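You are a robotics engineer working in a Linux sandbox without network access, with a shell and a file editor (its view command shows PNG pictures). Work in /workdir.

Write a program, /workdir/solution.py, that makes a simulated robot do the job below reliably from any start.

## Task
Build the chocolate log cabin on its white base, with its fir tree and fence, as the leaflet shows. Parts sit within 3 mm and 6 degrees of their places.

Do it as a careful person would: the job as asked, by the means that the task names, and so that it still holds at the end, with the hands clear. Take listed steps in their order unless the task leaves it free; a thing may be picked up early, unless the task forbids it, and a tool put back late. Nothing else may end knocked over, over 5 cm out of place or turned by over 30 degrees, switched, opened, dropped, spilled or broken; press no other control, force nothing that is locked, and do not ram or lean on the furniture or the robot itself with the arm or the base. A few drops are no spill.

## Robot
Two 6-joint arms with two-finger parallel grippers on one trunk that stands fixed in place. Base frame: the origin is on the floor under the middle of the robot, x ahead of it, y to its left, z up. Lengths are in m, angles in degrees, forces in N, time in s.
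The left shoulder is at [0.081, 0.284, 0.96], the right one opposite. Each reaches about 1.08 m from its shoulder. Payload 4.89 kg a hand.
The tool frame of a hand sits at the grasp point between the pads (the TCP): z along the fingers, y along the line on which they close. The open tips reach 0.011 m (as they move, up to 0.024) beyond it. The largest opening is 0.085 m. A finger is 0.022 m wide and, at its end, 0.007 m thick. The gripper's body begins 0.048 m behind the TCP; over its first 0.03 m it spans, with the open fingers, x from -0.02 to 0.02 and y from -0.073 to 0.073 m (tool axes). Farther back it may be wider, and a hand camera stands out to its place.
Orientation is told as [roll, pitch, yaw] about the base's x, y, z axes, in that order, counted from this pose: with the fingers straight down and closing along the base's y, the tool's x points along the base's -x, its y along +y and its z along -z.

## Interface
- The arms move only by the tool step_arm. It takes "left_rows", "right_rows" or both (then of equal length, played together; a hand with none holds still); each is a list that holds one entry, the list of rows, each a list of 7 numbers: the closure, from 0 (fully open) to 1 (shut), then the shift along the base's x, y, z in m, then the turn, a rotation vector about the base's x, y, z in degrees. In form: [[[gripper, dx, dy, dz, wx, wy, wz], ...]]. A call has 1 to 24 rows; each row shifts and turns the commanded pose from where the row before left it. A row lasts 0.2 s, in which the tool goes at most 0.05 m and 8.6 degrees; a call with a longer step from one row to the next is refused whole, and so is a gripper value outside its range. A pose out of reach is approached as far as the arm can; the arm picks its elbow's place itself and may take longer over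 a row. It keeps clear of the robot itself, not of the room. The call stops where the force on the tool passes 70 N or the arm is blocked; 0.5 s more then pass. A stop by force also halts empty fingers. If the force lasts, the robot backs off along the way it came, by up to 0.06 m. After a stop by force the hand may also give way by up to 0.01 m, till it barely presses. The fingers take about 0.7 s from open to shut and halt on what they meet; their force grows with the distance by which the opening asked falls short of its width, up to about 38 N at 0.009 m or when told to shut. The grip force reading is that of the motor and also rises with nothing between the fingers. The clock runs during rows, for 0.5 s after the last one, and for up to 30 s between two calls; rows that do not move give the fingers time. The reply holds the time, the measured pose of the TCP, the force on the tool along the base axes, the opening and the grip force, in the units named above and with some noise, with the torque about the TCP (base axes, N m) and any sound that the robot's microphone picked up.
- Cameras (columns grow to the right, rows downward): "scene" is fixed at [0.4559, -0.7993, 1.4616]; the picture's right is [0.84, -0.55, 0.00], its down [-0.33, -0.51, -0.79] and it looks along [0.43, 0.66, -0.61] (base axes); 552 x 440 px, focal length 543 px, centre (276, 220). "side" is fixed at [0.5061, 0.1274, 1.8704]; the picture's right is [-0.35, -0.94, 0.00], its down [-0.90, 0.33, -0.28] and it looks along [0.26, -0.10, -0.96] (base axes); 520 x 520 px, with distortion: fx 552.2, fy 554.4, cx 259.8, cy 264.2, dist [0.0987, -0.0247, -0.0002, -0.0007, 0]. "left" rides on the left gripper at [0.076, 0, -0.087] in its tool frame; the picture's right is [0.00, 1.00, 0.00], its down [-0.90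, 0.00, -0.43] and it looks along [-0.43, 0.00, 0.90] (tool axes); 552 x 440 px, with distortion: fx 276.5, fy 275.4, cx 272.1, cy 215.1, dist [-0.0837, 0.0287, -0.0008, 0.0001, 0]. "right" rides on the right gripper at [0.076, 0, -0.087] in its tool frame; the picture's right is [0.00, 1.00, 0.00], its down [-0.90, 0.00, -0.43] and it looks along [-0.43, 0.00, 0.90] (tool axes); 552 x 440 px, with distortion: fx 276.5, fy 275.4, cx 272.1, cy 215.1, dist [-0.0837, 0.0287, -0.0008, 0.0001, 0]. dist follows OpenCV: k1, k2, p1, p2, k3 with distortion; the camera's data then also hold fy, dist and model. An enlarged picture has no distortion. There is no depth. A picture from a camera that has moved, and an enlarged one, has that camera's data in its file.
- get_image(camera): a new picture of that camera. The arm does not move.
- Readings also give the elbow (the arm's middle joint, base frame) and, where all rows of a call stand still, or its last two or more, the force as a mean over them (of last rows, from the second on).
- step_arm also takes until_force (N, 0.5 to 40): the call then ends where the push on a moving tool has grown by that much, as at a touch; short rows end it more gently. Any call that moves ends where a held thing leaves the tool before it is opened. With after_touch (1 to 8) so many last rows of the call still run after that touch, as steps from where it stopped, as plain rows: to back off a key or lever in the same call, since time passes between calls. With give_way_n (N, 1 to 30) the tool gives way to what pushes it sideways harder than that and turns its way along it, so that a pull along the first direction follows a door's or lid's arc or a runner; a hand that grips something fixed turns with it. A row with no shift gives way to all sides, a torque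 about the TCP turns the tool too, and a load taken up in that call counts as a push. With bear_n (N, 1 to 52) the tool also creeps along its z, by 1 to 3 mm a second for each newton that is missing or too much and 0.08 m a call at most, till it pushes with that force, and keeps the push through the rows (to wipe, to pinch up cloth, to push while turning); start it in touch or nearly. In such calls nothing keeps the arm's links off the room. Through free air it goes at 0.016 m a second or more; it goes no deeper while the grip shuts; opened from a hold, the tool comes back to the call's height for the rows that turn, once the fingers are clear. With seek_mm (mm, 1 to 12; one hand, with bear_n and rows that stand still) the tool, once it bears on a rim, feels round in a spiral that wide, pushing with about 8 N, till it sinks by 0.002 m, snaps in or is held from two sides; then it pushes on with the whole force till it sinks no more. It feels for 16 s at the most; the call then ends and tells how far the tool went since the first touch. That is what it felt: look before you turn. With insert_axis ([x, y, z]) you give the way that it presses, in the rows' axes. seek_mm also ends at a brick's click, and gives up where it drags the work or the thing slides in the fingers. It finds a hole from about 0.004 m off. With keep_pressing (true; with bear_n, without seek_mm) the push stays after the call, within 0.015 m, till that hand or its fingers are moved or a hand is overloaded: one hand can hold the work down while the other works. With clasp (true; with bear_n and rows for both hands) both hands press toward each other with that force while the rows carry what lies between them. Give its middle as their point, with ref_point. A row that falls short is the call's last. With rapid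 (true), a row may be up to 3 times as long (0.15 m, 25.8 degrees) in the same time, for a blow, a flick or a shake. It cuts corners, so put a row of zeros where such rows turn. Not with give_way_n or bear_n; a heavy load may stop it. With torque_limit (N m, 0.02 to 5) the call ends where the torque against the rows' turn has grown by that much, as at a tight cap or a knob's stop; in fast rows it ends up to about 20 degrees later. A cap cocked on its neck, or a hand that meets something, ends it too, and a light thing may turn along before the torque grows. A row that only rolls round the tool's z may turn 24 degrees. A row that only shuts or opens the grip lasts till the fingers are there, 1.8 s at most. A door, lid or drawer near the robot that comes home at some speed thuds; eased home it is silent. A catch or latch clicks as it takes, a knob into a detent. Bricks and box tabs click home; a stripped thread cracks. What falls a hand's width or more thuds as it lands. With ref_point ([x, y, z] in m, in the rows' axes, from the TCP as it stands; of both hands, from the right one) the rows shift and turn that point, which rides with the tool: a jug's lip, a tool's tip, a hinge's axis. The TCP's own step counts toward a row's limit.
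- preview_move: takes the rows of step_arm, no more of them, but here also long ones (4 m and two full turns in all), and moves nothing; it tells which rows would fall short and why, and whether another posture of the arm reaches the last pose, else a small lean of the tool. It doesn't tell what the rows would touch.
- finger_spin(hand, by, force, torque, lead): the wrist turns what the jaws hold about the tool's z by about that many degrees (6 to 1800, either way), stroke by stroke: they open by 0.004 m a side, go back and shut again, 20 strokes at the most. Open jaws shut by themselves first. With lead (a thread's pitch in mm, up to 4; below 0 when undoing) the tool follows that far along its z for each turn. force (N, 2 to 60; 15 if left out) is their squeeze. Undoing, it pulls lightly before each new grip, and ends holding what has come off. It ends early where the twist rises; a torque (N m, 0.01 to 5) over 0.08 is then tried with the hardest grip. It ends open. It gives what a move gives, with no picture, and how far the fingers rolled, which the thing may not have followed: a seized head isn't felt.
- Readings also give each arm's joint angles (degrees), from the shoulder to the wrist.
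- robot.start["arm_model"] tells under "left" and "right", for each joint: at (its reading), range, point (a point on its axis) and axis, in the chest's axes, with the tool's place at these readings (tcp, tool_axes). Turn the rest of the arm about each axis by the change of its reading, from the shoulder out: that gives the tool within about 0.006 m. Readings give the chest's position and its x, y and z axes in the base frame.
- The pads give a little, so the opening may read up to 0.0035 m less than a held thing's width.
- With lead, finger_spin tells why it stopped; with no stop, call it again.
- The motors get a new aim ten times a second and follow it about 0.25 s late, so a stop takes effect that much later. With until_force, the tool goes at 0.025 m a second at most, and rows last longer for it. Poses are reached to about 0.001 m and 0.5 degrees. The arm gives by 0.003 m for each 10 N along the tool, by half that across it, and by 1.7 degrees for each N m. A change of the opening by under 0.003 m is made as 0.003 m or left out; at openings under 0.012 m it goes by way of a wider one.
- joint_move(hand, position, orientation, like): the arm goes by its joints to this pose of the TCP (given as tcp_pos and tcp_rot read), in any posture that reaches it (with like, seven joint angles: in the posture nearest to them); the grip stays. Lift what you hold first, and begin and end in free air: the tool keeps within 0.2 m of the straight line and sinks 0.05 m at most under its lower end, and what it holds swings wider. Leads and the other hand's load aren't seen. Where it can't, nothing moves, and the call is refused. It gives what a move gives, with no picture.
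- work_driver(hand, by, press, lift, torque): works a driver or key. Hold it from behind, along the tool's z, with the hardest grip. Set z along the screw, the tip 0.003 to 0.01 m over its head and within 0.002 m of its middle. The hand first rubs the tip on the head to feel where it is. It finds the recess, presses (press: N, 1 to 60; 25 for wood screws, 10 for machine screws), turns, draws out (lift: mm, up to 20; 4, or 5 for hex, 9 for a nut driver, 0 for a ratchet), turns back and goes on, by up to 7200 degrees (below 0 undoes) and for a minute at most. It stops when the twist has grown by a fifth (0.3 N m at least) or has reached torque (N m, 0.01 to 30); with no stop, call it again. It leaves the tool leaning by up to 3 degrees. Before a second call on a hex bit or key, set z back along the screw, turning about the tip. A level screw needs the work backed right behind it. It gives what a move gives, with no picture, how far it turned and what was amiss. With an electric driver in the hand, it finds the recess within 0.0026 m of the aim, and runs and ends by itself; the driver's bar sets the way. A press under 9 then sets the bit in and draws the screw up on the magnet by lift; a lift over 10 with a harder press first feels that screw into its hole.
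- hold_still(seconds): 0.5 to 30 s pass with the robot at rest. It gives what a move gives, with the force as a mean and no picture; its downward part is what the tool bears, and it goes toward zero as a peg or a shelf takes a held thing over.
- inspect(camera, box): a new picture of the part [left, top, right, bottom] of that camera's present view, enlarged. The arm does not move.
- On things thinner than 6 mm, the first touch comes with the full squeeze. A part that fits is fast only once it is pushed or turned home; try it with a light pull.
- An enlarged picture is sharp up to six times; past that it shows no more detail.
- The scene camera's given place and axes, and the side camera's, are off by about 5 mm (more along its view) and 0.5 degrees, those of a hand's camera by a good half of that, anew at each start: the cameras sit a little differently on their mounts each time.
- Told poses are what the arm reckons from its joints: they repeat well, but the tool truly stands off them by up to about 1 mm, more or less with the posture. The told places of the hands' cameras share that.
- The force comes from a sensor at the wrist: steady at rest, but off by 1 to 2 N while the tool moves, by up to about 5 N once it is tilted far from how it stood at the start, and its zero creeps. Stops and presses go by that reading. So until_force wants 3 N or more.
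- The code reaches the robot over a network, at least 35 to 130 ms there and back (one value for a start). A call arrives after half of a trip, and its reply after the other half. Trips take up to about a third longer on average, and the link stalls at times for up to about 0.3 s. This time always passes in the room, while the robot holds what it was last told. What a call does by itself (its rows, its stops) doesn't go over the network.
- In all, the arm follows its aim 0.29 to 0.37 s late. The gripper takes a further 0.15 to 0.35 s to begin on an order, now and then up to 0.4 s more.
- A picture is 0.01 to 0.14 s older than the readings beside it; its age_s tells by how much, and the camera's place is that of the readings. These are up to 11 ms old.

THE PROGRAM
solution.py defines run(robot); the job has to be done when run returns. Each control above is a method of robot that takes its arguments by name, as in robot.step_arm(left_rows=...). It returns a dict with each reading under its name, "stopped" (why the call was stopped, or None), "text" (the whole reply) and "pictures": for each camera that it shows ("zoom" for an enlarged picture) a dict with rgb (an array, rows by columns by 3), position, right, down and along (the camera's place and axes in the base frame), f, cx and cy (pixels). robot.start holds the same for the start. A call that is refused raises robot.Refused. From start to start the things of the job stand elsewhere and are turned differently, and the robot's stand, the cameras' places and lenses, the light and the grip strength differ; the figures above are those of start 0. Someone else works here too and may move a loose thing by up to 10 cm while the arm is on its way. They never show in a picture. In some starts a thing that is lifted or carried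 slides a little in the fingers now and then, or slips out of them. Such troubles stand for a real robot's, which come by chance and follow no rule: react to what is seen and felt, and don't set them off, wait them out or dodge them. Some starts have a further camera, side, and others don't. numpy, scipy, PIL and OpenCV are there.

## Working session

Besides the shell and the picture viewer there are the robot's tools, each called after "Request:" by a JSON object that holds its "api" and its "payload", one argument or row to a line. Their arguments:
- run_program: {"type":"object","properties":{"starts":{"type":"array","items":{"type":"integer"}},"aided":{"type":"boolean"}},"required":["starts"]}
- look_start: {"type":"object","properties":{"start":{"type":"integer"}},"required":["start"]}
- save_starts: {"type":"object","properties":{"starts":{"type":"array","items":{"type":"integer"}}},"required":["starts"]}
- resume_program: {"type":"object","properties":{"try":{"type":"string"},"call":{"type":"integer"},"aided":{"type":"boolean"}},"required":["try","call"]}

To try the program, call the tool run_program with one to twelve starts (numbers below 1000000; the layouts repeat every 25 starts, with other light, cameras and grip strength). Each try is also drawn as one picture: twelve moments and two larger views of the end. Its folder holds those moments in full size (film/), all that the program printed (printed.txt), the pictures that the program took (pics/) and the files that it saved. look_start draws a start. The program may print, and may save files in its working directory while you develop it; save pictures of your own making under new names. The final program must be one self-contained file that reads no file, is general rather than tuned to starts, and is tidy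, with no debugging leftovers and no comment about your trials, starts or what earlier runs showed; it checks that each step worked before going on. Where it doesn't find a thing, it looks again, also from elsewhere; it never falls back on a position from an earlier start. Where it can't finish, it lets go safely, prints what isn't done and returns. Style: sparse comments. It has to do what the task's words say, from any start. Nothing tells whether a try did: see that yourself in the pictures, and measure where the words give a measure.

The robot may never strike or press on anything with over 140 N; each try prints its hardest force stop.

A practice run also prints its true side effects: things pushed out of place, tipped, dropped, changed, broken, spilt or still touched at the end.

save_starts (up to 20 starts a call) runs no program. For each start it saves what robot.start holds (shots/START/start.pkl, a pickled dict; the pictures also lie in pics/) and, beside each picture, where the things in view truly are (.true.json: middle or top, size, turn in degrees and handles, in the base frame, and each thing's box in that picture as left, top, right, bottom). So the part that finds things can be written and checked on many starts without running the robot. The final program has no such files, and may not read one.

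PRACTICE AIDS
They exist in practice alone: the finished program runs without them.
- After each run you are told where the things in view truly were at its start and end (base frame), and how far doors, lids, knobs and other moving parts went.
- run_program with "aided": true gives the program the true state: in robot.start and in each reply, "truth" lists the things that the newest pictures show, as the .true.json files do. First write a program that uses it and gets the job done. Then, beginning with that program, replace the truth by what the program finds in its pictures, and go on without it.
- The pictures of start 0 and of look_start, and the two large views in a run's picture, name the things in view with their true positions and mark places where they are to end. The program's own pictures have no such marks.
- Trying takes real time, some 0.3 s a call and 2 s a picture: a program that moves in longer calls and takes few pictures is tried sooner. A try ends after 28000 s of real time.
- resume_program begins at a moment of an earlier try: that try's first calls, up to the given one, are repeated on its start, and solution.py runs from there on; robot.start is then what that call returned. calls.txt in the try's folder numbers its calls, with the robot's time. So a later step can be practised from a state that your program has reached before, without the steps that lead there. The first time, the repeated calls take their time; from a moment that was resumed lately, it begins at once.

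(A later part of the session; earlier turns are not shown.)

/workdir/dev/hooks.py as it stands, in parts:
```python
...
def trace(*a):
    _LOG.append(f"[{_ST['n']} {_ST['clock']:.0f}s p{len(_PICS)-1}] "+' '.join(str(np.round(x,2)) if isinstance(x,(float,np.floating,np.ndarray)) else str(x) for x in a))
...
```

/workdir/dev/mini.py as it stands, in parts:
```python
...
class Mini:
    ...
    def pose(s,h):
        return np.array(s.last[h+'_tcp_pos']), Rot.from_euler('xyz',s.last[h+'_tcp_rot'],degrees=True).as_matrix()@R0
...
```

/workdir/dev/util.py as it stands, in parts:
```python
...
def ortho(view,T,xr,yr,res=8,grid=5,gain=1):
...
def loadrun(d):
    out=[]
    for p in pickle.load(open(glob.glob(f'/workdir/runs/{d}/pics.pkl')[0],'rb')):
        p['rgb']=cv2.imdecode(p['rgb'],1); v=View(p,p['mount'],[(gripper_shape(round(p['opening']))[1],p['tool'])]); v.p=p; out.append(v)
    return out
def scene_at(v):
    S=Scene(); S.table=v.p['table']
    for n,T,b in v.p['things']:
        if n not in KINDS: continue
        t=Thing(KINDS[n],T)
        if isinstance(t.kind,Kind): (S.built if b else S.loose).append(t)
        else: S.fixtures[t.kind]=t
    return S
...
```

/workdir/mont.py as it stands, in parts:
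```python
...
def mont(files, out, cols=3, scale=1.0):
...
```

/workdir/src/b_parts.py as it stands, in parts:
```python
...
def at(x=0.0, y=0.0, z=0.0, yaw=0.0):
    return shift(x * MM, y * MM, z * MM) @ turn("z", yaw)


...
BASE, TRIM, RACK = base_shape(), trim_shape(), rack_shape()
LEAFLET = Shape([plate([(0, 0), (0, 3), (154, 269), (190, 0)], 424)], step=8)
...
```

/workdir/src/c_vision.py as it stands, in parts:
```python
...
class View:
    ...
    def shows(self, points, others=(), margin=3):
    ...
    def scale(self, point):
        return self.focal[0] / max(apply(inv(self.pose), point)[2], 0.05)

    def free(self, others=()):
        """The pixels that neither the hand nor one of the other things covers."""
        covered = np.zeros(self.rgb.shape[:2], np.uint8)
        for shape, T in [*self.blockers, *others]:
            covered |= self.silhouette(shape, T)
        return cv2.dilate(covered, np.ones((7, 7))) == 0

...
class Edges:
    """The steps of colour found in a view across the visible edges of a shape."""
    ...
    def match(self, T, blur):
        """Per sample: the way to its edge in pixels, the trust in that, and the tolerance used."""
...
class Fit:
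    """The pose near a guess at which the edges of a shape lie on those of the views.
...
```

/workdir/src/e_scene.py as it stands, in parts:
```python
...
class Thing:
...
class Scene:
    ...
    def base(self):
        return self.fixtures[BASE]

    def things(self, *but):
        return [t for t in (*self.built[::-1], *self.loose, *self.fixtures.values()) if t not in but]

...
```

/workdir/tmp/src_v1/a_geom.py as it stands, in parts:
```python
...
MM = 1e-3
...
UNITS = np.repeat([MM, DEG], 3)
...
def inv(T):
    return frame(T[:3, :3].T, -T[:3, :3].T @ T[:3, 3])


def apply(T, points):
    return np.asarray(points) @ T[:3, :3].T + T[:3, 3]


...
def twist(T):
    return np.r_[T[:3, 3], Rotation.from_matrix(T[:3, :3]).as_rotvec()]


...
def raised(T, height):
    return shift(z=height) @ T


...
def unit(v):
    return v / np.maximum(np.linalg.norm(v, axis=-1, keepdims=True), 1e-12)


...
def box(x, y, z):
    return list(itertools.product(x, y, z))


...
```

Request:
{"api": "run_program", "payload": {
  "starts": [1,2,5,7],
  "aided": true
}}

```text
start 1: the program ran to its end; ended at 742 s after 437 calls; force stops 0; side effects: none; picture: runs/011_start1/film.png
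truly, at the start (base frame, m): showpiece base middle [0.852, -0.076, 0.76], turned -8.0 degrees; long chocolate log middle [0.646, 0.053, 0.749], turned 99.0 degrees; long chocolate log middle [0.698, 0.204, 0.749], turned -96.0 degrees; short chocolate log middle [0.64, 0.311, 0.749], turned -72.0 degrees; short chocolate log middle [0.698, 0.351, 0.749], turned -92.0 degrees; long chocolate log middle [0.754, 0.138, 0.749], turned -100.0 degrees; long chocolate log middle [0.903, 0.41, 0.749], turned -84.0 degrees; short chocolate log middle [0.768, 0.319, 0.749], turned -83.0 degrees; short chocolate log middle [0.82, 0.317, 0.749], turned -80.0 degrees; long chocolate log middle [0.86, 0.148, 0.749], turned 107.0 degrees; long chocolate log middle [0.934, 0.145, 0.749], turned 97.0 degrees; chocolate gable middle [0.977, 0.445, 0.763], turned 107.0 degrees; chocolate gable middle [1.013, 0.318, 0.763], turned -55.0 degrees; chocolate roof middle [0.707, -0.306, 0.772], turned -171.0 degrees; chocolate chimney middle [0.902, -0.457, 0.753], turned -173.0 degrees; chocolate door piece middle [0.851, -0.241, 0.773], turned -83.0 degrees
truly, at the end (base frame, m): showpiece base middle [0.852, -0.076, 0.76], turned -8.0 degrees; long chocolate log middle [0.818, -0.087, 0.779], turned -9.0 degrees; long chocolate log middle [0.698, 0.204, 0.749], turned -96.0 degrees; short chocolate log middle [0.779, -0.049, 0.788], turned 81.0 degrees; short chocolate log middle [0.868, -0.061, 0.806], turned 81.0 degrees; long chocolate log middle [0.827, -0.025, 0.779], turned -9.0 degrees; long chocolate log middle [0.818, -0.087, 0.797], turned -8.0 degrees; short chocolate log middle [0.868, -0.063, 0.788], turned 81.0 degrees; short chocolate log middle [0.779, -0.048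, 0.806], turned -98.0 degrees; long chocolate log middle [0.828, -0.024, 0.797], turned 172.0 degrees; long chocolate log middle [0.934, 0.145, 0.749], turned 97.0 degrees; chocolate gable middle [0.977, 0.445, 0.763], turned 107.0 degrees; chocolate gable middle [1.013, 0.318, 0.763], turned -55.0 degrees; chocolate roof middle [0.707, -0.306, 0.772], turned -171.0 degrees; chocolate chimney middle [0.902, -0.457, 0.753], turned -173.0 degrees; chocolate door piece middle [0.851, -0.241, 0.773], turned -83.0 degrees
Not finished: one step failed again and again

start 2: the program ran to its end; ended at 560 s after 381 calls; force stops 0; side effects: none; picture: runs/011_start2/film.png
truly, at the start (base frame, m): showpiece base middle [0.817, -0.024, 0.76], turned -86.0 degrees; long chocolate log middle [0.651, 0.234, 0.749], turned -104.0 degrees; long chocolate log middle [0.75, 0.195, 0.749], turned -82.0 degrees; short chocolate log middle [0.838, 0.413, 0.749], turned -135.0 degrees; short chocolate log middle [0.651, 0.385, 0.749], turned -85.0 degrees; long chocolate log middle [0.8, 0.217, 0.749], turned -85.0 degrees; long chocolate log middle [0.869, 0.209, 0.749], turned 91.0 degrees; short chocolate log middle [0.697, 0.488, 0.749], turned 174.0 degrees; short chocolate log middle [1.085, 0.36, 0.749], turned 49.0 degrees; long chocolate log middle [0.947, -0.034, 0.749], turned 85.0 degrees; long chocolate log middle [0.967, 0.183, 0.749], turned -106.0 degrees; chocolate gable middle [0.966, 0.519, 0.763], turned -40.0 degrees; chocolate gable middle [0.906, 0.4, 0.763], turned -90.0 degrees; chocolate roof middle [0.725, -0.319, 0.772], turned 66.0 degrees; chocolate chimney middle [0.655, -0.46, 0.753], turned -10.0 degrees; chocolate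 door piece middle [0.853, -0.26, 0.773], turned -77.0 degrees
truly, at the end (base frame, m): showpiece base middle [0.817, -0.024, 0.76], turned -86.0 degrees; long chocolate log middle [0.799, 0.007, 0.779], turned -85.0 degrees; long chocolate log middle [0.863, 0.012, 0.779], turned 95.0 degrees; short chocolate log middle [0.828, 0.054, 0.806], turned -176.0 degrees; short chocolate log middle [0.835, -0.035, 0.788], turned 5.0 degrees; long chocolate log middle [0.799, 0.006, 0.797], turned -86.0 degrees; long chocolate log middle [0.863, 0.012, 0.797], turned 94.0 degrees; short chocolate log middle [0.827, 0.054, 0.788], turned -176.0 degrees; short chocolate log middle [0.835, -0.036, 0.806], turned -175.0 degrees; long chocolate log middle [0.799, 0.007, 0.815], turned 95.0 degrees; long chocolate log middle [0.863, 0.012, 0.815], turned 94.0 degrees; chocolate gable middle [0.827, 0.055, 0.838], turned 4.0 degrees; chocolate gable middle [0.874, 0.364, 0.748], turned -59.0 degrees; chocolate roof middle [0.725, -0.319, 0.772], turned 66.0 degrees; chocolate chimney middle [0.655, -0.46, 0.753], turned -10.0 degrees; chocolate door piece middle [0.853, -0.26, 0.773], turned -77.0 degrees
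Not finished: no arm can bring the gable to its place

start 5: the program ran to its end; ended at 809 s after 580 calls; force stops 0; side effects: none; picture: runs/011_start5/film.png
truly, at the start (base frame, m): showpiece base middle [0.829, -0.024, 0.76], turned -95.0 degrees; long chocolate log middle [0.673, 0.099, 0.749], turned 104.0 degrees; long chocolate log middle [0.727, 0.28, 0.749], turned -97.0 degrees; short chocolate log middle [0.672, 0.383, 0.749], turned 94.0 degrees; short chocolate log middle [0.658, 0.234, 0.749], turned -67.0 degrees; long chocolate log middle [0.782, 0.227, 0.749], turned -84.0 degrees; long chocolate log middle [0.904, 0.214, 0.749], turned -72.0 degrees; short chocolate log middle [0.822, 0.378, 0.749], turned -77.0 degrees; short chocolate log middle [0.683, 0.466, 0.749], turned 173.0 degrees; long chocolate log middle [1.031, 0.28, 0.749], turned 23.0 degrees; long chocolate log middle [0.948, 0.421, 0.749], turned 87.0 degrees; chocolate gable middle [0.882, 0.371, 0.763], turned 94.0 degrees; chocolate gable middle [0.986, 0.098, 0.763], turned -90.0 degrees; chocolate roof middle [0.732, -0.285, 0.772], turned 170.0 degrees; chocolate chimney middle [0.752, -0.454, 0.753], turned -175.0 degrees; chocolate door piece middle [0.932, -0.223, 0.773], turned -102.0 degrees
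truly, at the end (base frame, m): showpiece base middle [0.829, -0.024, 0.76], turned -95.0 degrees; long chocolate log middle [0.88, 0.002, 0.779], turned 84.0 degrees; long chocolate log middle [0.816, 0.009, 0.797], turned -95.0 degrees; short chocolate log middle [0.852, 0.051, 0.806], turned -6.0 degrees; short chocolate log middle [0.852, 0.051, 0.788], turned -5.0 degrees; long chocolate log middle [0.816, 0.01, 0.779], turned -96.0 degrees; long chocolate log middle [0.88, 0.004, 0.797], turned -95.0 degrees; short chocolate log middle [0.844, -0.039, 0.788], turned -5.0 degrees; short chocolate log middle [0.844, -0.039, 0.806], turned 175.0 degrees; long chocolate log middle [0.817, 0.009, 0.815], turned -95.0 degrees; long chocolate log middle [0.88, 0.004, 0.815], turned -95.0 degrees; chocolate gable middle [0.852, 0.051, 0.838], turned -4.0 degrees; chocolate gable middle [0.845, -0.038, 0.838], turned 175.0 degrees; chocolate roof middle [0.849, 0.006, 0.857], turned -95.0 degrees; chocolate chimney middle [0.846, -0.029, 0.891], turned 84.0 degrees; chocolate door piece middle [0.801, 0.01, 0.786], turned -95.0 degrees

start 7: the program ran to its end; ended at 738 s after 518 calls; force stops 0; side effects: none; picture: runs/011_start7/film.png
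truly, at the start (base frame, m): showpiece base middle [0.735, -0.163, 0.76], turned -93.0 degrees; long chocolate log middle [0.731, 0.095, 0.749], turned 73.0 degrees; long chocolate log middle [0.654, 0.173, 0.749], turned 105.0 degrees; short chocolate log middle [0.841, 0.272, 0.749], turned 90.0 degrees; short chocolate log middle [0.736, 0.292, 0.749], turned -91.0 degrees; long chocolate log middle [0.877, -0.095, 0.749], turned 86.0 degrees; long chocolate log middle [1.06, 0.309, 0.749], turned 161.0 degrees; short chocolate log middle [0.788, 0.174, 0.749], turned -88.0 degrees; short chocolate log middle [0.957, -0.146, 0.749], turned 56.0 degrees; long chocolate log middle [1.049, 0.124, 0.749], turned -9.0 degrees; long chocolate log middle [0.884, 0.109, 0.749], turned 27.0 degrees; chocolate gable middle [0.908, 0.263, 0.763], turned 66.0 degrees; chocolate gable middle [0.66, 0.329, 0.763], turned -107.0 degrees; chocolate roof middle [0.736, -0.464, 0.772], turned 25.0 degrees; chocolate chimney middle [0.743, -0.613, 0.753], turned -84.0 degrees; chocolate door piece middle [0.891, -0.279, 0.773], turned -97.0 degrees
truly, at the end (base frame, m): showpiece base middle [0.735, -0.163, 0.76], turned -93.0 degrees; long chocolate log middle [0.72, -0.131, 0.779], turned 87.0 degrees; long chocolate log middle [0.784, -0.134, 0.779], turned 87.0 degrees; short chocolate log middle [0.754, -0.086, 0.806], turned 177.0 degrees; short chocolate log middle [0.75, -0.176, 0.788], turned -3.0 degrees; long chocolate log middle [0.72, -0.131, 0.797], turned -92.0 degrees; long chocolate log middle [0.784, -0.133, 0.815], turned 87.0 degrees; short chocolate log middle [0.754, -0.087, 0.788], turned -3.0 degrees; short chocolate log middle [0.75, -0.176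, 0.806], turned -2.0 degrees; long chocolate log middle [0.72, -0.13, 0.815], turned -92.0 degrees; long chocolate log middle [0.784, -0.133, 0.797], turned -92.0 degrees; chocolate gable middle [0.75, -0.177, 0.838], turned -2.0 degrees; chocolate gable middle [0.754, -0.087, 0.838], turned 178.0 degrees; chocolate roof middle [0.752, -0.132, 0.857], turned -92.0 degrees; chocolate chimney middle [0.751, -0.168, 0.891], turned 88.0 degrees; chocolate door piece middle [0.705, -0.129, 0.786], turned -92.0 degrees
```

```bash
cd /workdir && sed -n '/MOVE 11/,$p' runs/011_start5/trace.txt | sed -E 's/  +/ /g' | cut -c1-140; for s in 1 2 7; do echo == $s; grep -E "SLIP|SETB|SEARCH|STOP|NOT|TEXT|END|gone" runs/011_start$s/trace.txt | sed -E 's/  +/ /g'| cut -c1-150 | head -12; done
```

```text
[387 531s p134] MOVE 11 gable left 18.84 11 0.0 False [985.58 97.27 763.53] 36.0 [-1.57 -0. 22.9 ]
[390 540s p135] refit [0.58] [ 0.6 -0.62 -0.5 0. 0.12 0.03]
[391 544s p135] down [-0.36 -0.12 0.02 -0.2 -0.03 0.16] [-0.8 -0.8 0.2]
[392 544s p136] refit [0.5] [ 0.27 0.08 0.29 0.02 0.08 -0.04]
[394 547s p136] shut 0.15 10.7 [-0.7 -0.6 0.5] [ 0. 0. 0. 0. -0. -0.]
[396 548s p137] load [0.37 0.37 0.37 0.37] 95 [ 0.75 -0.16 -0.13 0.03 -0.41 -0.01] 12.0 10.7
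[398 552s p138] load [0.62 0.62 0.62 0.62] 95 [-0.28 0.01 0.39 -0.05 0.26 0.03] 12.0 10.5
[402 556s p138] above [ 0.95 -0.28 14.76 0.01 -0.45 0.17] [-0.9 -1.3 -0.1]
[403 558s p138] touch [-0.32 -0.91 -0.66 -0.07 0.35 0.13] [-0.6 -1.6 0.7]
[405 561s p138] MOVE 11 gable right 6.31 0 0.0 True [670. 200. 763.8] 0.0 [-0.32 -0. 21.22]
[409 572s p139] refit [0.38] [-1.81 -0.75 0.05 0. -0.05 0.41]
[410 576s p139] down [ 0.17 -0.17 -0.47 0. -0.15 0.11] [-0.2 -0.2 0.5]
[411 576s p140] refit [0.4] [ 0.54 0.02 -0.18 0.11 0.02 -0.05]
[416 581s p140] shut 0.15 9.7 [-0.1 -0.1 0.2] [ 0.68 0. -0.24 0. -0.16 -0. ]
[418 582s p141] load [0.36 0.36 0.36 0.36] 133 [-0.31 -0.13 0.58 0.19 -0.12 -0.08] 12.0 9.6
[420 587s p142] load [0.45 0.37 0.37 0.45] 132 [ 0.37 0.04 -0.47 -0.04 0.15 -0.02] 12.0 9.6
[421 587s p143] base 0.68 943 [0.16 0.43 0.86 0. 0.04 0.26]
[425 591s p143] above [-0.49 -0.11 11.06 -0.25 -0.21 -0.09] [ 0. 0.4 -0.4]
[426 593s p143] touch [ 0.26 0.66 -1.14 0.25 -0.01 0.41] [0.7 0.4 3.1]
[431 597s p145] base 0.68 936 [ 0.27 -0.12 0.01 -0.02 0.04 0. ]
[431 597s p145] seated 0.36 454 [ 0.06 0.59 -1.31 -0.53 0.2 0.5 ]
[431 597s p145] MOVE 12 door right 18.1 0 0.0 True [ 932.44 -223.3 773.6 ] 18.0 [-0. -1.15 30.21]
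[434 608s p146] refit [0.74] [ 0.68 0.9 0.56 0.14 -0.13 -1.04]
[435 612s p146] down [-0.02 0.44 0.13 -0.03 0.12 -0.12] [-0.1 -0.5 0.8]
[436 612s p147] refit [0.63] [-0.17 0.33 0.42 0.06 0.11 -1.62]
[439 615s p147] shut 0.0 8.9 [-0.1 -0.5 0.5] [-0.45 0. 0.08 0. 0.28 -0. ]
[441 616s p148] load [0.66 0.66 0.66 0.66] 106 [-0.18 -0.05 0.27 -0.13 -0.86 -0.05] 30.0 9.0
[443 621s p149] load [0.68 0.68 0.68 0.68] 102 [ 1.4 -0.03 -1.16 -0.01 -0.25 -0.07] 30.0 9.0
[444 621s p150] base 0.53 746 [ 0.09 0.35 -0.46 0.02 0.02 -0.01]
[448 625s p150] above [-0.25 0.22 15.59 -0.01 0.01 0.14] [0.2 0. 0.3]
[449 627s p150] touch [-0.15 0.23 6.39 -0.01 0.01 0.14] [ 0.1 -0.2 1.2]
[453 630s p152] base 0.6 732 [-0.14 0.21 0.21 0.02 -0. 0.05]
[453 630s p152] seated 0.3 244 [ 0.04 -0.99 -0.62 0.8 0.04 -0.18]
[453 630s p152] MOVE 13 roof right 9.47 0 0.0 True [ 732.32 -284.38 772.46] 0.0 [ 6.73 -0. 44.77]
[456 635s p153] refit [0.58 0.57] [-0.02 0.67 0.57 -0.13 0.13 0.08]
[457 639s p153] down [ 0.63 0.35 -0.05 0.25 -0.01 0.07] [0. 0.2 0.3]
[458 639s p154] refit [0.58] [-0.41 -0.16 0.18 -0.01 0.09 0.01]
[463 644s p154] shut -0.1 10.1 [-0.4 0.2 -0.1] [-0.16 -0. 0.12 0. -0.42 -0. ]
[465 646s p155] load [0.48 0.48 0.48 0.48] 407 [ 0.16 -0.05 1.06 -0. 0.08 -0.08] 15.9 9.6
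[467 651s p156] load [0.51 0.51 0.51 0.51] 409 [ 0.13 0.02 -0.45 -0.22 0.35 -0.02] 15.9 9.5
[468 651s p157] base 0.73 618 [-0.21 -0.24 0.05 0.02 -0. -0.08]
[472 655s p157] above [ 0.56 -0.45 7.42 -0.12 0.15 -0.37] [ 0.2 0.6 -1.4]
[473 656s p157] touch [-0.13 -0.05 -1.1 0.28 -0.05 0.13] [-0.2 0.3 1.5]
[477 659s p159] base 0.83 516 [-0.07 -0.04 0.36 0.03 0.01 0.05]
[477 659s p159] seated 0.53 885 [-0.11 0.19 -1.3 0.03 0.11 0.07]
[477 659s p159] MOVE 14 chimney right 6.61 0 0.0 True [ 752.22 -453.9 753.21] 0.0 [-0. 0. 1.5]
[480 666s p160] refit [0.84 0.59 0.66] [-0.09 -0.82 0.91 0.01 -0.1 -0.11]
[481 670s p160] down [ 0.13 -0.34 0.26 0.42 0.15 -0.38] [0.3 0.3 0.5]
[482 670s p161] refit [0.69] [-0.02 -0.08 0.11 -0.02 -0.1 0.01]
[484 672s p161] shut -0.2 11.2 [-0.1 0.5 0.2] [ 0.08 -0. 0.27 -0. 0.35 0. ]
[486 674s p162] load [0.78 0.78 0.78 0.78] 73 [-0.07 -0.02 -0.08 0.03 -0.16 -0.06] 20.8 10.9
[488 678s p163] load [0.64 0.64 0.64 0.64] 73 [ 0.04 0.01 -0.03 0.04 -0.09 -0.03] 20.8 11.6
[489 678s p164] base 0.83 494 [ 0.18 -0.22 -0.39 0.01 0.03 0.02]
[493 682s p164] above [ 0.47 0.3 13.98 0.13 0.1 0.05] [0.8 0.2 0. ]
[494 684s p164] touch [-0.47 0.55 -0.52 0.33 -0.31 -0.45] [-0.2 0. 3.2]
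[499 688s p166] base 0.81 538 [-0.28 -0.09 0.12 -0. 0.02 -0.02]
[499 688s p166] seated 0.65 268 [ 0.11 1.49 -0.46 0.01 0.27 -0.57]
[499 688s p166] MOVE 15 lower tree half right 7.51 0 0.0 True [ 981.13 -243.25 784.96] 18.0 [-0.95 0. 29.77]
[503 696s p167] refit [0.83] [ 0.49 0.83 0.61 0.26 -0.09 -0.18]
[504 699s p167] down [-0.35 0.49 -0.09 0.15 -0.33 -0.11] [ 0. -0.1 0.5]
[505 699s p168] refit [0.78] [ 0.08 -0.2 0.01 0.11 -0.05 -0.34]
[507 702s p168] shut 0.15 10.7 [-0.1 -0.1 0.6] [-0.35 0. 0.03 -0. -0.38 -0. ]
[509 703s p169] load [0.68 0.68 0.68 0.68] 106 [-0.17 -0.05 -0.08 0.11 0.21 -0.11] 8.0 10.9
[511 707s p170] load [0.59 0.58 0.59 0.59] 111 [ 0.29 -0.02 -0.85 0.02 -0.99 0.01] 8.0 10.8
[512 707s p171] base 0.6 869 [-0.01 0.33 0.19 -0.01 0.05 -0.05]
[516 712s p171] above [ 0.19 0.44 16.05 0.15 0.4 0.19] [-0.2 0. 0. ]
[517 713s p171] touch [ 0.08 0.12 6.85 0.15 0.3 -0.31] [0. 0.4 0.7]
[521 716s p173] base 0.58 1072 [ 0.01 -0.03 0.06 -0.05 0.05 0.04]
[521 716s p173] seated 0.5 356 [ 1.79 0.08 1.37 0.12 1.34 -0.73]
[521 716s p173] MOVE 16 upper tree half right 20.23 0 8.0 True [ 961.84 -337.56 784.03] 0.0 [ 0.43 0. 64.75]
[525 736s p174] refit [0.72] [ 1.38 0.36 0.19 -0.03 -0.06 0.7 ]
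[526 740s p174] down [ 0.62 -0.32 0.12 0.23 0.17 0.11] [0. 0.4 0.6]
[527 740s p175] refit [0.77] [-0.13 -0.04 0.14 0.01 0.02 0.04]
[529 743s p175] shut 0.15 11.8 [0. 0.2 0.8] [ 0.54 -0. 0.25 0. 0.15 0. ]
[531 744s p176] load [0.68 0.68 0.68 0.7 ] 151 [ 1.89 -0.05 -2.88 0.64 -0.6 -0.24] 8.0 11.6
[533 748s p177] load [0.64 0.65 0.65 0.57] 103 [-0.48 0.01 0.82 -0.37 0.24 0.12] 8.0 11.3
[534 748s p178] base 0.72 766 [ 0.32 -0.29 -0.15 -0. 0. -0.01]
[538 753s p178] above [ 0.18 0.66 63.32 0.44 0.28 0.33] [0.3 0.6 0.2]
[539 757s p178] touch [ 0.64 0.24 11.19 -0.06 0.08 -0.16] [0. 0.3 0.8]
[543 760s p180] base 0.72 787 [ 0.03 0.07 0.09 -0. 0.02 0.01]
[543 760s p180] seated 0.47 321 [ 0.84 -0.13 1.48 -0.14 0.85 -0.53]
[543 760s p180] MOVE 17 fence right 8.26 0 0.0 True [ 913.5 -317.17 764.66] 0.0 [ 2.5 -0. 26.28]
[546 766s p181] refit [0.72] [0.68 0.06 1.2 0.19 0.04 0.63]
[547 769s p181] down [ 0.11 0.18 -0.2 0.11 -0.15 0.31] [0.1 0.4 1. ]
[548 769s p182] refit [0.57] [-0.04 -0.48 0.22 -0.01 0.05 -0.9 ]
[553 775s p182] shut 0.3 21.9 [0.2 0.6 0.4] [ 0.07 -0. -0.09 0. -0.1 0. ]
[555 776s p183] load [0.57 0.56 0.56 0.56] 112 [-0.14 -0.12 -0.04 0.23 -0.17 -0.12] 6.0 21.8
[557 780s p184] load [0.61 0.6 0.6 0.6 ] 111 [-1.28 0.04 1.06 -0.2 -0.05 0.2 ] 6.0 22.1
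[558 780s p185] base 0.54 544 [-0.23 -0.23 -0.67 0.02 0. -0. ]
[562 784s p185] above [-0.06 0.63 15.55 0.23 -0.08 -0.26] [0.4 0.4 0.3]
[563 786s p185] touch [-0.88 0.07 5.18 -0.47 0.22 -0.26] [0. 0.5 1.1]
[567 789s p187] base 0.57 605 [0.27 0.11 0.19 0.01 0.01 0.05]
[567 789s p187] seated 0.51 504 [-0.53 -0.64 1.85 -0.34 -0.31 0.1 ]
[580 809s p192] END real 1072 cpu 99
== 1
[164 235s p57] SETBACK [698.33 202.07 748.89]
[181 271s p63] SETBACK [698.25 202.89 748.15]
[198 309s p69] SETBACK [698.44 202.6 748.15]
[305 461s p103] SETBACK [698.38 202.87 747.88]
[322 497s p109] SETBACK [698.39 203.02 747.86]
[339 534s p115] SETBACK [698.3 203.11 747.81]
[356 570s p121] SETBACK [698.56 203.01 748.08]
[373 607s p127] SETBACK [698.25 202.93 748.01]
[390 644s p133] SETBACK [698.26 203.24 748.03]
[407 681s p139] SETBACK [698.16 202.97 747.86]
[424 716s p145] SETBACK [698.51 203.01 747.99]
[437 742s p149] END real 765 cpu 39
== 2
[242 350s p81] SETBACK [ 645. -125. 749.75]
[252 366s p85] gone short log 0.01 [ 645. -125. 749.75]
[348 506s p112] SLIPPED [905.4 401.1 788.2]
[348 506s p112] SETBACK [905.4 401.1 788.2]
[351 511s p112] TEXT heard: thud
[381 560s p123] END real 695 cpu 40
== 7
[246 347s p84] SETBACK [1061.51 307.99 748.41]
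[256 364s p88] gone long log -0.06 [1061.51 307.99 748.41]
[518 738s p170] END real 1002 cpu 52
```

View /workdir/runs/011_start5/film.png

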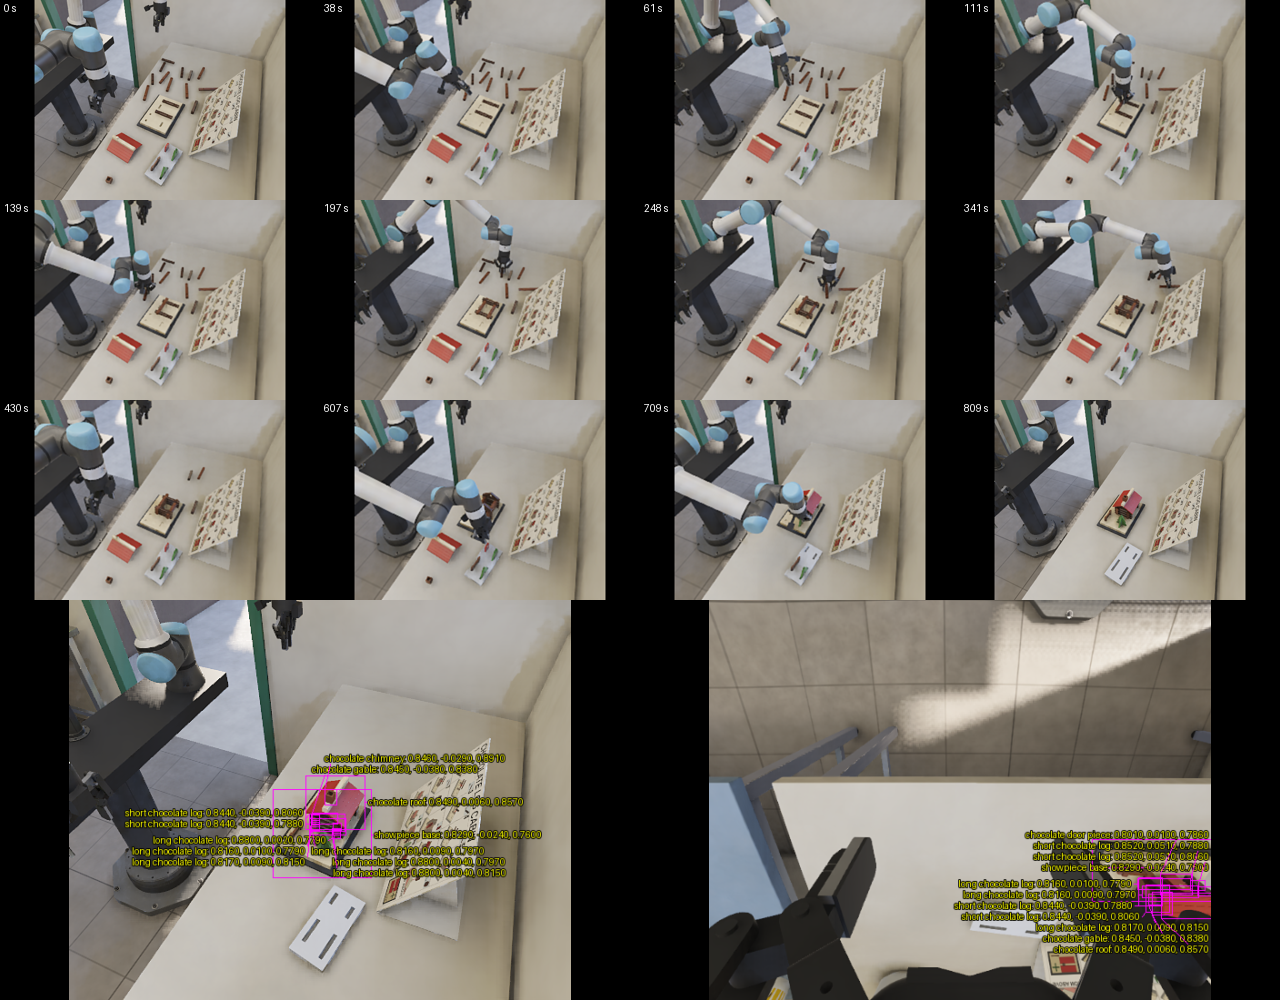

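```bash
cd /workdir && cat > t22.py <<'E'
from dev.util import *
ims=[]
for d in sys.argv[1:]:
    V=loadrun(d)[-5:]; S=scene_at(V[-1])
    for v in V:
        f=Fit([v],BASE,S.base.pose,(2,2,2,.3,.3,.5),3*MM,S.things(S.base)); v.pose=S.base.pose@inv(f.pose)@v.pose
    for p in S.built[:8]:
        f=max((Fit(V,p.kind,raised(p.pose,z*MM),(2,2,3,2,2,2),3*MM,S.things(p)) for z in (0,3,6,9)),key=lambda f:f.score)
        print(p.kind.name,round(f.score,2),twist(inv(p.pose)@f.pose)/UNITS)
    ims+=[cv2.resize(bgr(v)[40:400,60:500],None,fx=1.3,fy=1.3,interpolation=2) for v in V[::2]]
mont(ims,'tmp/a.png',3,1)
E
python t22.py 011_start5 011_start7; grep -E "touch|MOVE 1[2-7]" runs/011_start7/trace.txt | tail -12 | cut -c1-100
```

```text
fence 0.43 [ 0.29 -0.34  6.33 -0.32 -0.15  0.26]
upper tree half 0.46 [ 0.09  0.24  6.24 -0.1  -0.01 -0.28]
lower tree half 0.42 [-0.13  0.01  6.55 -0.37 -0.17  0.11]
chimney 0.51 [-0.89  1.64 -0.37  0.3   0.28 -0.76]
roof 0.48 [-0.62  0.86 -0.9  -0.11 -0.19  0.53]
door 0.43 [-0.7  -0.08  6.71  0.19  0.27  1.4 ]
gable 0.31 [0.22 0.04 1.91 1.55 1.93 0.96]
gable 0.57 [-0.03 -0.06  2.87  0.01 -0.06  0.08]
fence 0.53 [ 0.36  0.38  6.24  0.5  -0.21  0.07]
upper tree half 0.48 [-0.07  0.81  6.6  -0.07  0.01 -0.14]
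lower tree half 0.43 [-0.47 -0.52  6.57 -0.25 -0.06  0.06]
chimney 0.55 [-0.55  0.46 -0.55  0.15  0.67  1.16]
roof 0.55 [-0.13  0.14 -0.96  0.06 -0.14  0.16]
door 0.46 [-0.19 -0.67  7.    0.21 -0.25  1.03]
gable 0.36 [ 0.53 -1.77  2.52 -0.65 -0.09  0.78]
gable 0.49 [-0.12  0.11  2.9  -0.01 -0.04 -0.04]
[383 540s p127]   touch [-0.49  0.21  5.93 -0.03  0.04 -0.19] [-0.1 -0.5 -0.5]
[387 544s p129] MOVE 13 roof right 8.3 0 0.0 True [ 736.69 -464.34  774.06] 0.0 [-0.27 -0.   44.77]
[404 570s p134]   touch [ 0.18 -0.66 -1.57 -0.02 -0.22  0.35] [-1.2  0.2 -1.3]
[408 574s p136] MOVE 14 chimney right 6.09 0 0.0 True [ 745.58 -614.91  753.7 ] 0.0 [-0.   0.   1.5]
[411 580s p137] MOVE 14 chimney right 6.08 0 0.0 True [ 742.97 -613.67  754.4 ] 0.0 [-0.   0.   1.5]
[429 604s p142]   touch [-0.03 -0.12 -0.91  0.07  0.05  0.19] [-0.4 -0.1  3.8]
[434 608s p144] MOVE 15 lower tree half right 5.19 0 0.0 True [ 942.81 -296.37  783.4 ] 0.0 [-0.5   
[454 634s p149]   touch [-0.08 -0.3   7.2  -0.16  0.01 -0.09] [-1.4 -0.4  1.5]
[458 637s p151] MOVE 16 upper tree half right 17.8 0 8.0 True [ 929.37 -390.96  784.37] 9.0 [ 0.43  
[476 677s p156]   touch [ 0.19  0.55 12.13  0.02  0.07  0.01] [-0.3 -0.2  0.1]
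[480 680s p158] MOVE 17 fence right 8.12 0 0.0 True [ 880.09 -375.27  764.09] 0.0 [ 2.5  -0.   26.28
[501 712s p163]   touch [ 0.31 -0.22  6.38 -0.35  0.07  0.02] [-0.9 -0.9 -0.6]
```

View /workdir/tmp/a.png

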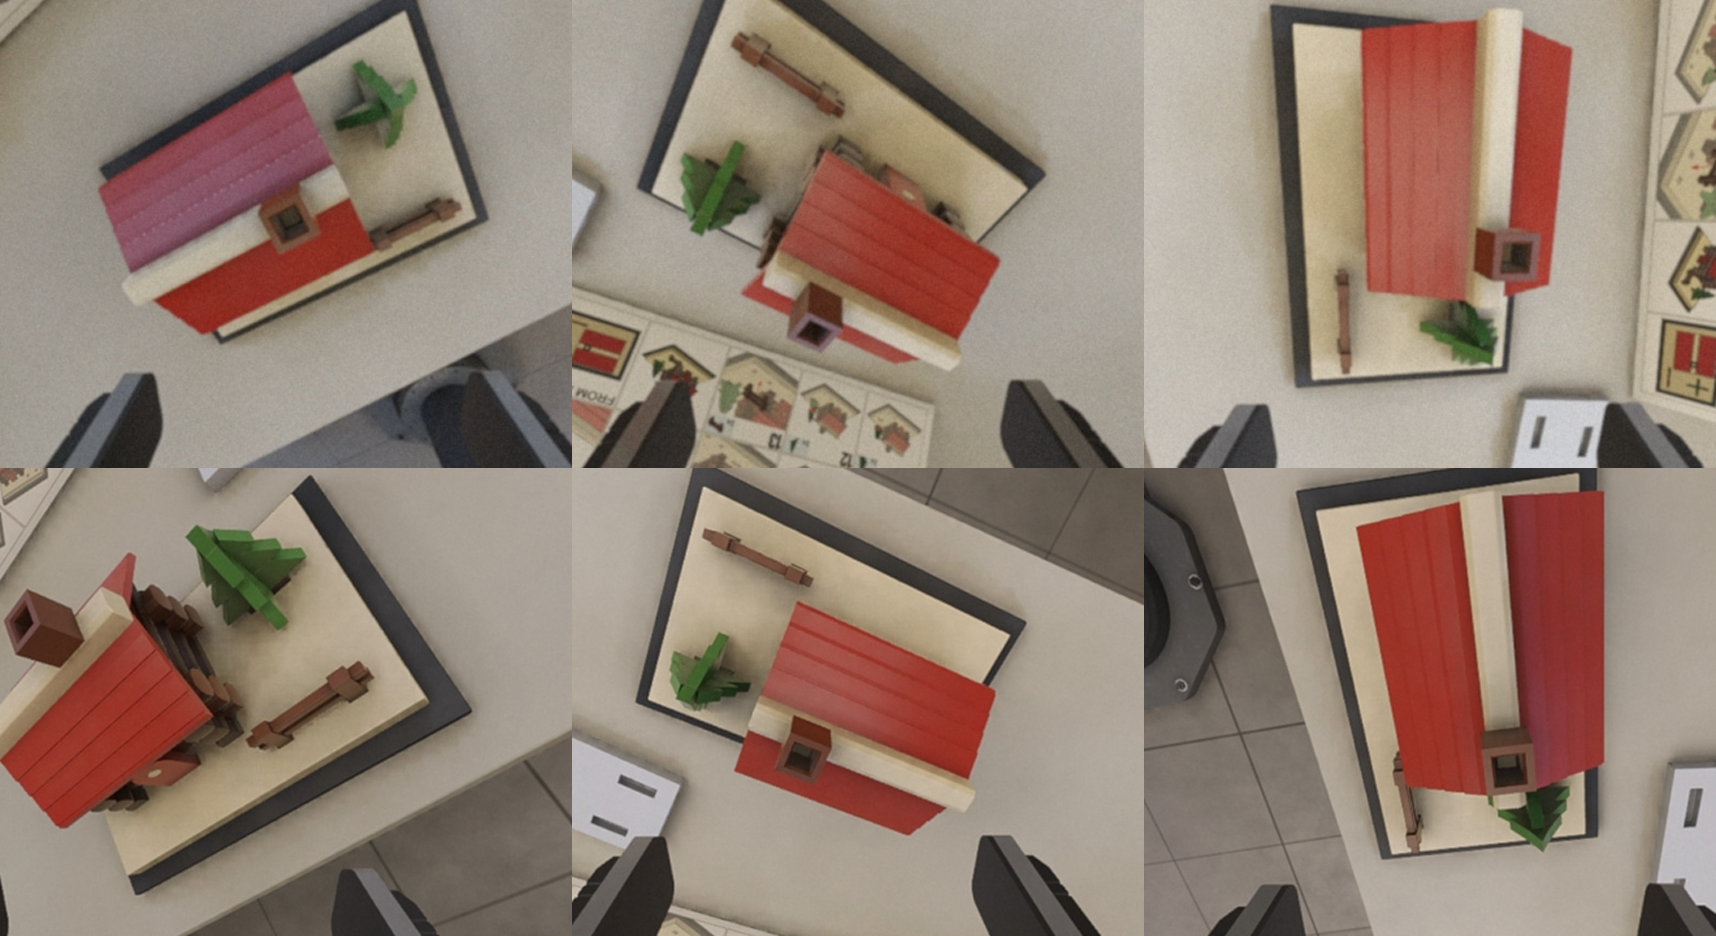

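```bash
cd /workdir && ls runs/003_start0 runs/003_start0/pics | head -60 | tr '\n' ' '; cat > t23.py <<'E'
from dev.util import *
V=loadrun('011_start7'); ims=[]
c=[]
for i,v in enumerate(V[28:146],28):
    S=scene_at(v); P=apply(S.base.pose,np.array(box((58,94),(27,41),[25]))*MM)
    if v.shows(P,S.built+([Thing(KINDS[v.p['load'][0]],v.p['tool']@v.p['load'][1])] if v.p['load'] else [])).all():
        d=unit(apply(inv(S.base.pose),v.eye)-[.076,.034,.025]); c.append((v.scale(P[0]),i,d))
for sc,i,d in sorted(c,key=lambda c:-c[0])[:6]:
    v=V[i]; S=scene_at(v); print(i,round(sc),d[:2]/d[2])
    ims.append(ortho(v,S.base.pose@at(76,34,25),(-20,20),(-10,10),14,5,1.3))
mont(ims,'tmp/a.png',3,1)
E
python t23.py
```

```text
runs/003_start0: calls.txt film film.png pics printed.txt solution.py  runs/003_start0/pics: 000_left.json 000_left.png 000_right.json 000_right.png 000_scene.json 000_scene.png 000_side.json 000_side.png 001_zoom.json 001_zoom.png 002_zoom.json 002_zoom.png 003_zoom.json 003_zoom.png 004_zoom.json 004_zoom.png 005_zoom.json 005_zoom.png 006_zoom.json 006_zoom.png 007_zoom.json 007_zoom.png 008_zoom.json 008_zoom.png 009_zoom.json 009_zoom.png 010_zoom.json 010_zoom.png 011_zoom.json 011_zoom.png 012_zoom.json 012_zoom.png 54 3129 [-0.33  0.2 ]
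82 2920 [-0.33 -0.59]
121 2328 [-0.27 -0.51]
80 2269 [-0.39 -0.69]
52 2214 [-0.39  0.23]
46 1855 [-0.97 -0.64]
```

View /workdir/tmp/a.png

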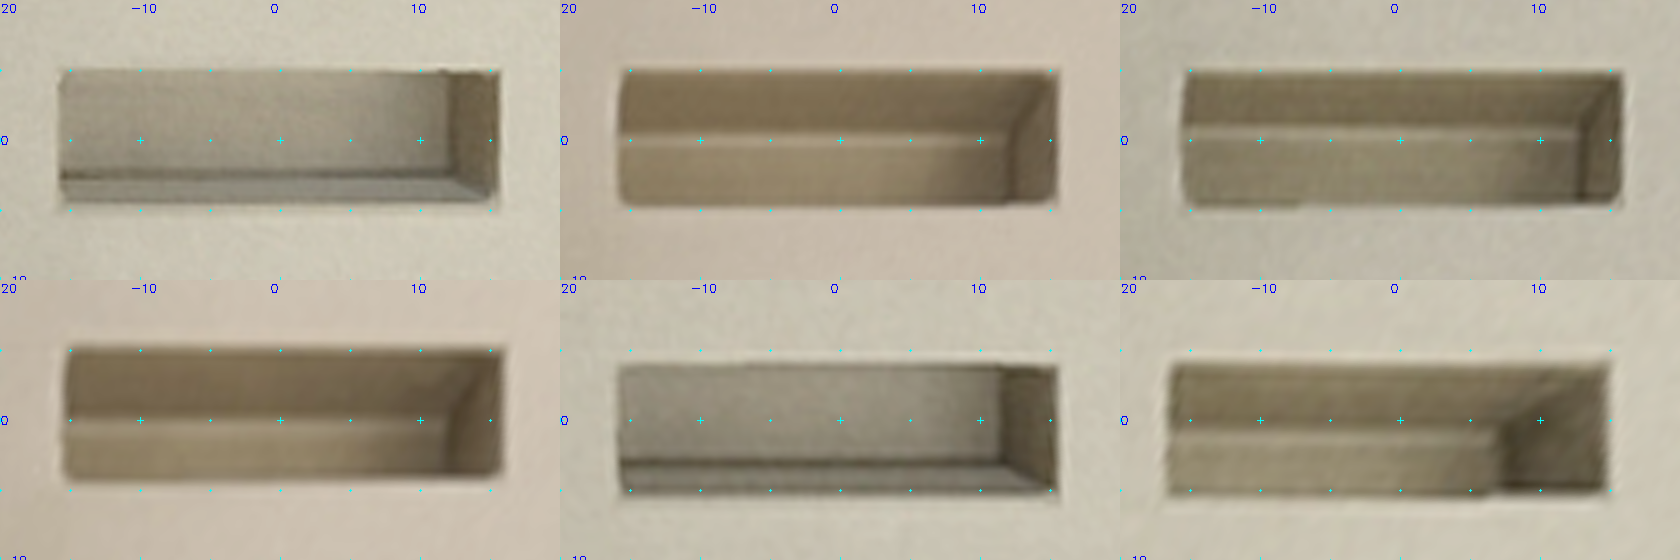

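```bash
cd /workdir && cat > tr.sh <<'E'
#!/bin/bash
# tr.sh RUN from to  (call numbers)
awk -v a=$2 -v b=$3 '{n=substr($1,2)+0} /^\[[0-9]+ [0-9]+s/ {on=(n>=a&&n<=b)} on' runs/$1/trace.txt | sed -E 's/  +/ /g; s/\[ /[/g; s/ \]/]/g' | cut -c1-150
E
chmod +x tr.sh; ./tr.sh 011_start2 338 352; ./tr.sh 011_start1 158 182; cat runs/011_*/trace.txt | grep shut | awk '{printf "%s/%s ",$5,$6}'; cat > sh.py <<'E'
from dev.util import *
# sh.py RUN i j k ... : pictures with the believed things drawn in
ims=[]
for a in sys.argv[1:]:
    if '_' in a: V=loadrun(a); continue
    raw=a.endswith('r'); dk=a.endswith('d'); v=V[int(a.rstrip('rd'))]; S=scene_at(v); th=[t for t in S.things() if t.kind is not LEAFLET]
    if v.p['load']: th.append(Thing(KINDS[v.p['load'][0]],v.p['tool']@v.p['load'][1]))
    im=bgr(v) if not dk else cv2.cvtColor((v.darkness*v.free()*255).astype(np.uint8),8)
    if not raw and not dk:
        for t in th:
            e=Edges(v,*t,1e-3,[o for o in th if o is not t])
            if e.count:
                for p,w in zip(e.pixels,e.match(t.pose,.25e-3)[1]): cv2.circle(im,tuple((p*8).round().astype(int)),8,(0,255,0) if w>.25 else (255,0,255),-1,cv2.LINE_AA,3)
    cv2.putText(im,a,(4,20),0,.7,(0,255,255),2); ims.append(cv2.resize(im,(552,440)))
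mont(ims,'tmp/a.png',min(3,len(ims)),1)
E
python sh.py 011_start1 57 57d 011_start2 112
```

```text
[339 489s p110] base 0.71 1088 [-0.04 -0.08 0.16 -0.01 -0. -0.02]
[339 489s p110] seated 0.48 670 [-1.08 -0.11 0.92 2.43 1.26 -0.07]
[339 489s p110] MOVE 10 gable left 6.29 0 0.0 True [905.62 400.83 762.8] 0.0 [-0.32 -0. 21.22]
[342 497s p111] refit [0.67] [-0.41 -0.21 0.6 0.14 -0.08 0.04]
[343 500s p111] down [0.4 -0.06 -0.12 0.11 0.03 -0.14] [0.2 0.8 0.5]
[344 500s p112] refit [0.65] [0.67 -0.06 -0.2 0.13 0.1 0.04]
[347 505s p112] shut 0.25 10.2 [-0.1 -0.3 0.4] [-0.08 0. -0.12 -0. 0.13 0.]
[348 506s p112] SLIPPED [905.4 401.1 788.2]
[348 506s p112] SETBACK [905.4 401.1 788.2]
[351 511s p112] TEXT heard: thud
[158 219s p55] base 0.72 967 [-0.23 -0.26 0.01 -0.02 -0.04 0.03]
[158 219s p55] seated 0.36 532 [0.04 -0.09 -0.32 -2.12 2.03 -0.37]
[158 219s p55] MOVE 4 long log right 10.09 0 0.0 True [697.7 203.07 749.73] 0.0 [-4.5 0. -0.]
[162 231s p56] refit [0.44 0.35 0.45 0.37 0.42 0.3] [-0.92 -0.73 -0.85 -0.04 0.17 -0.08]
[163 235s p56] down [0.01 -0.07 -0.84 0.07 0.23 0.28] [0.3 0.2 0.2]
[164 235s p57] refit [0.32] [0.19 0.01 -0.13 -0.01 -0.01 0.07]
[164 235s p57] SETBACK [698.33 202.07 748.89]
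[175 257s p61] MOVE 4 long log right 10.49 0 0.0 True [698.28 204.32 748.18] 0.0 [-4.5 0. -0.]
[179 268s p62] refit [0.46 0.37 0.44 0.38 0.4 0.32] [-1.42 -0.12 -0.04 -0.04 0.06 0.08]
[180 271s p62] down [-0.12 -0.19 0.09 0. 0.15 -0.08] [0. -0.1 0.3]
[181 271s p63] refit [0.33] [0.31 0.16 -0.01 -0. -0.05 0.01]
[181 271s p63] SETBACK [698.25 202.89 748.15]
-0.2/9.8 -0.2/9.2 -0.2/9.9 0.2/9.6 0.2/9.7 0.2/9.7 -0.2/9.5 0.2/9.8 -0.2/10.1 -0.2/9.5 -0.2/10.2 -0.2/10.0 -0.2/10.1 -0.2/9.9 -0.2/9.8 0.2/9.8 -0.2/9.9 0.2/10.1 0.2/10.4 0.2/10.1 0.25/10.2 0.25/12.3 0.2/8.9 0.2/10.8 0.2/8.8 0.2/9.3 -0.2/9.5 0.2/9.8 -0.2/9.1 0.2/9.0 0.2/11.1 0.2/10.9 0.15/11.2 0.15/10.7 0.15/9.7 0.0/8.9 -0.1/10.1 -0.2/11.2 0.15/10.7 0.15/11.8 0.3/21.9 -0.3/15.5 -0.3/16.1 -0.3/15.7 -0.3/16.3 -0.3/15.4 -0.3/19.5 -0.3/15.0 -0.3/16.9 -0.3/18.7 -0.3/18.7 0.05/17.7 0.05/17.9 0.0/15.6 -0.2/19.6 -0.2/19.3 0.05/20.4 0.05/23.7 0.2/38.8 
```

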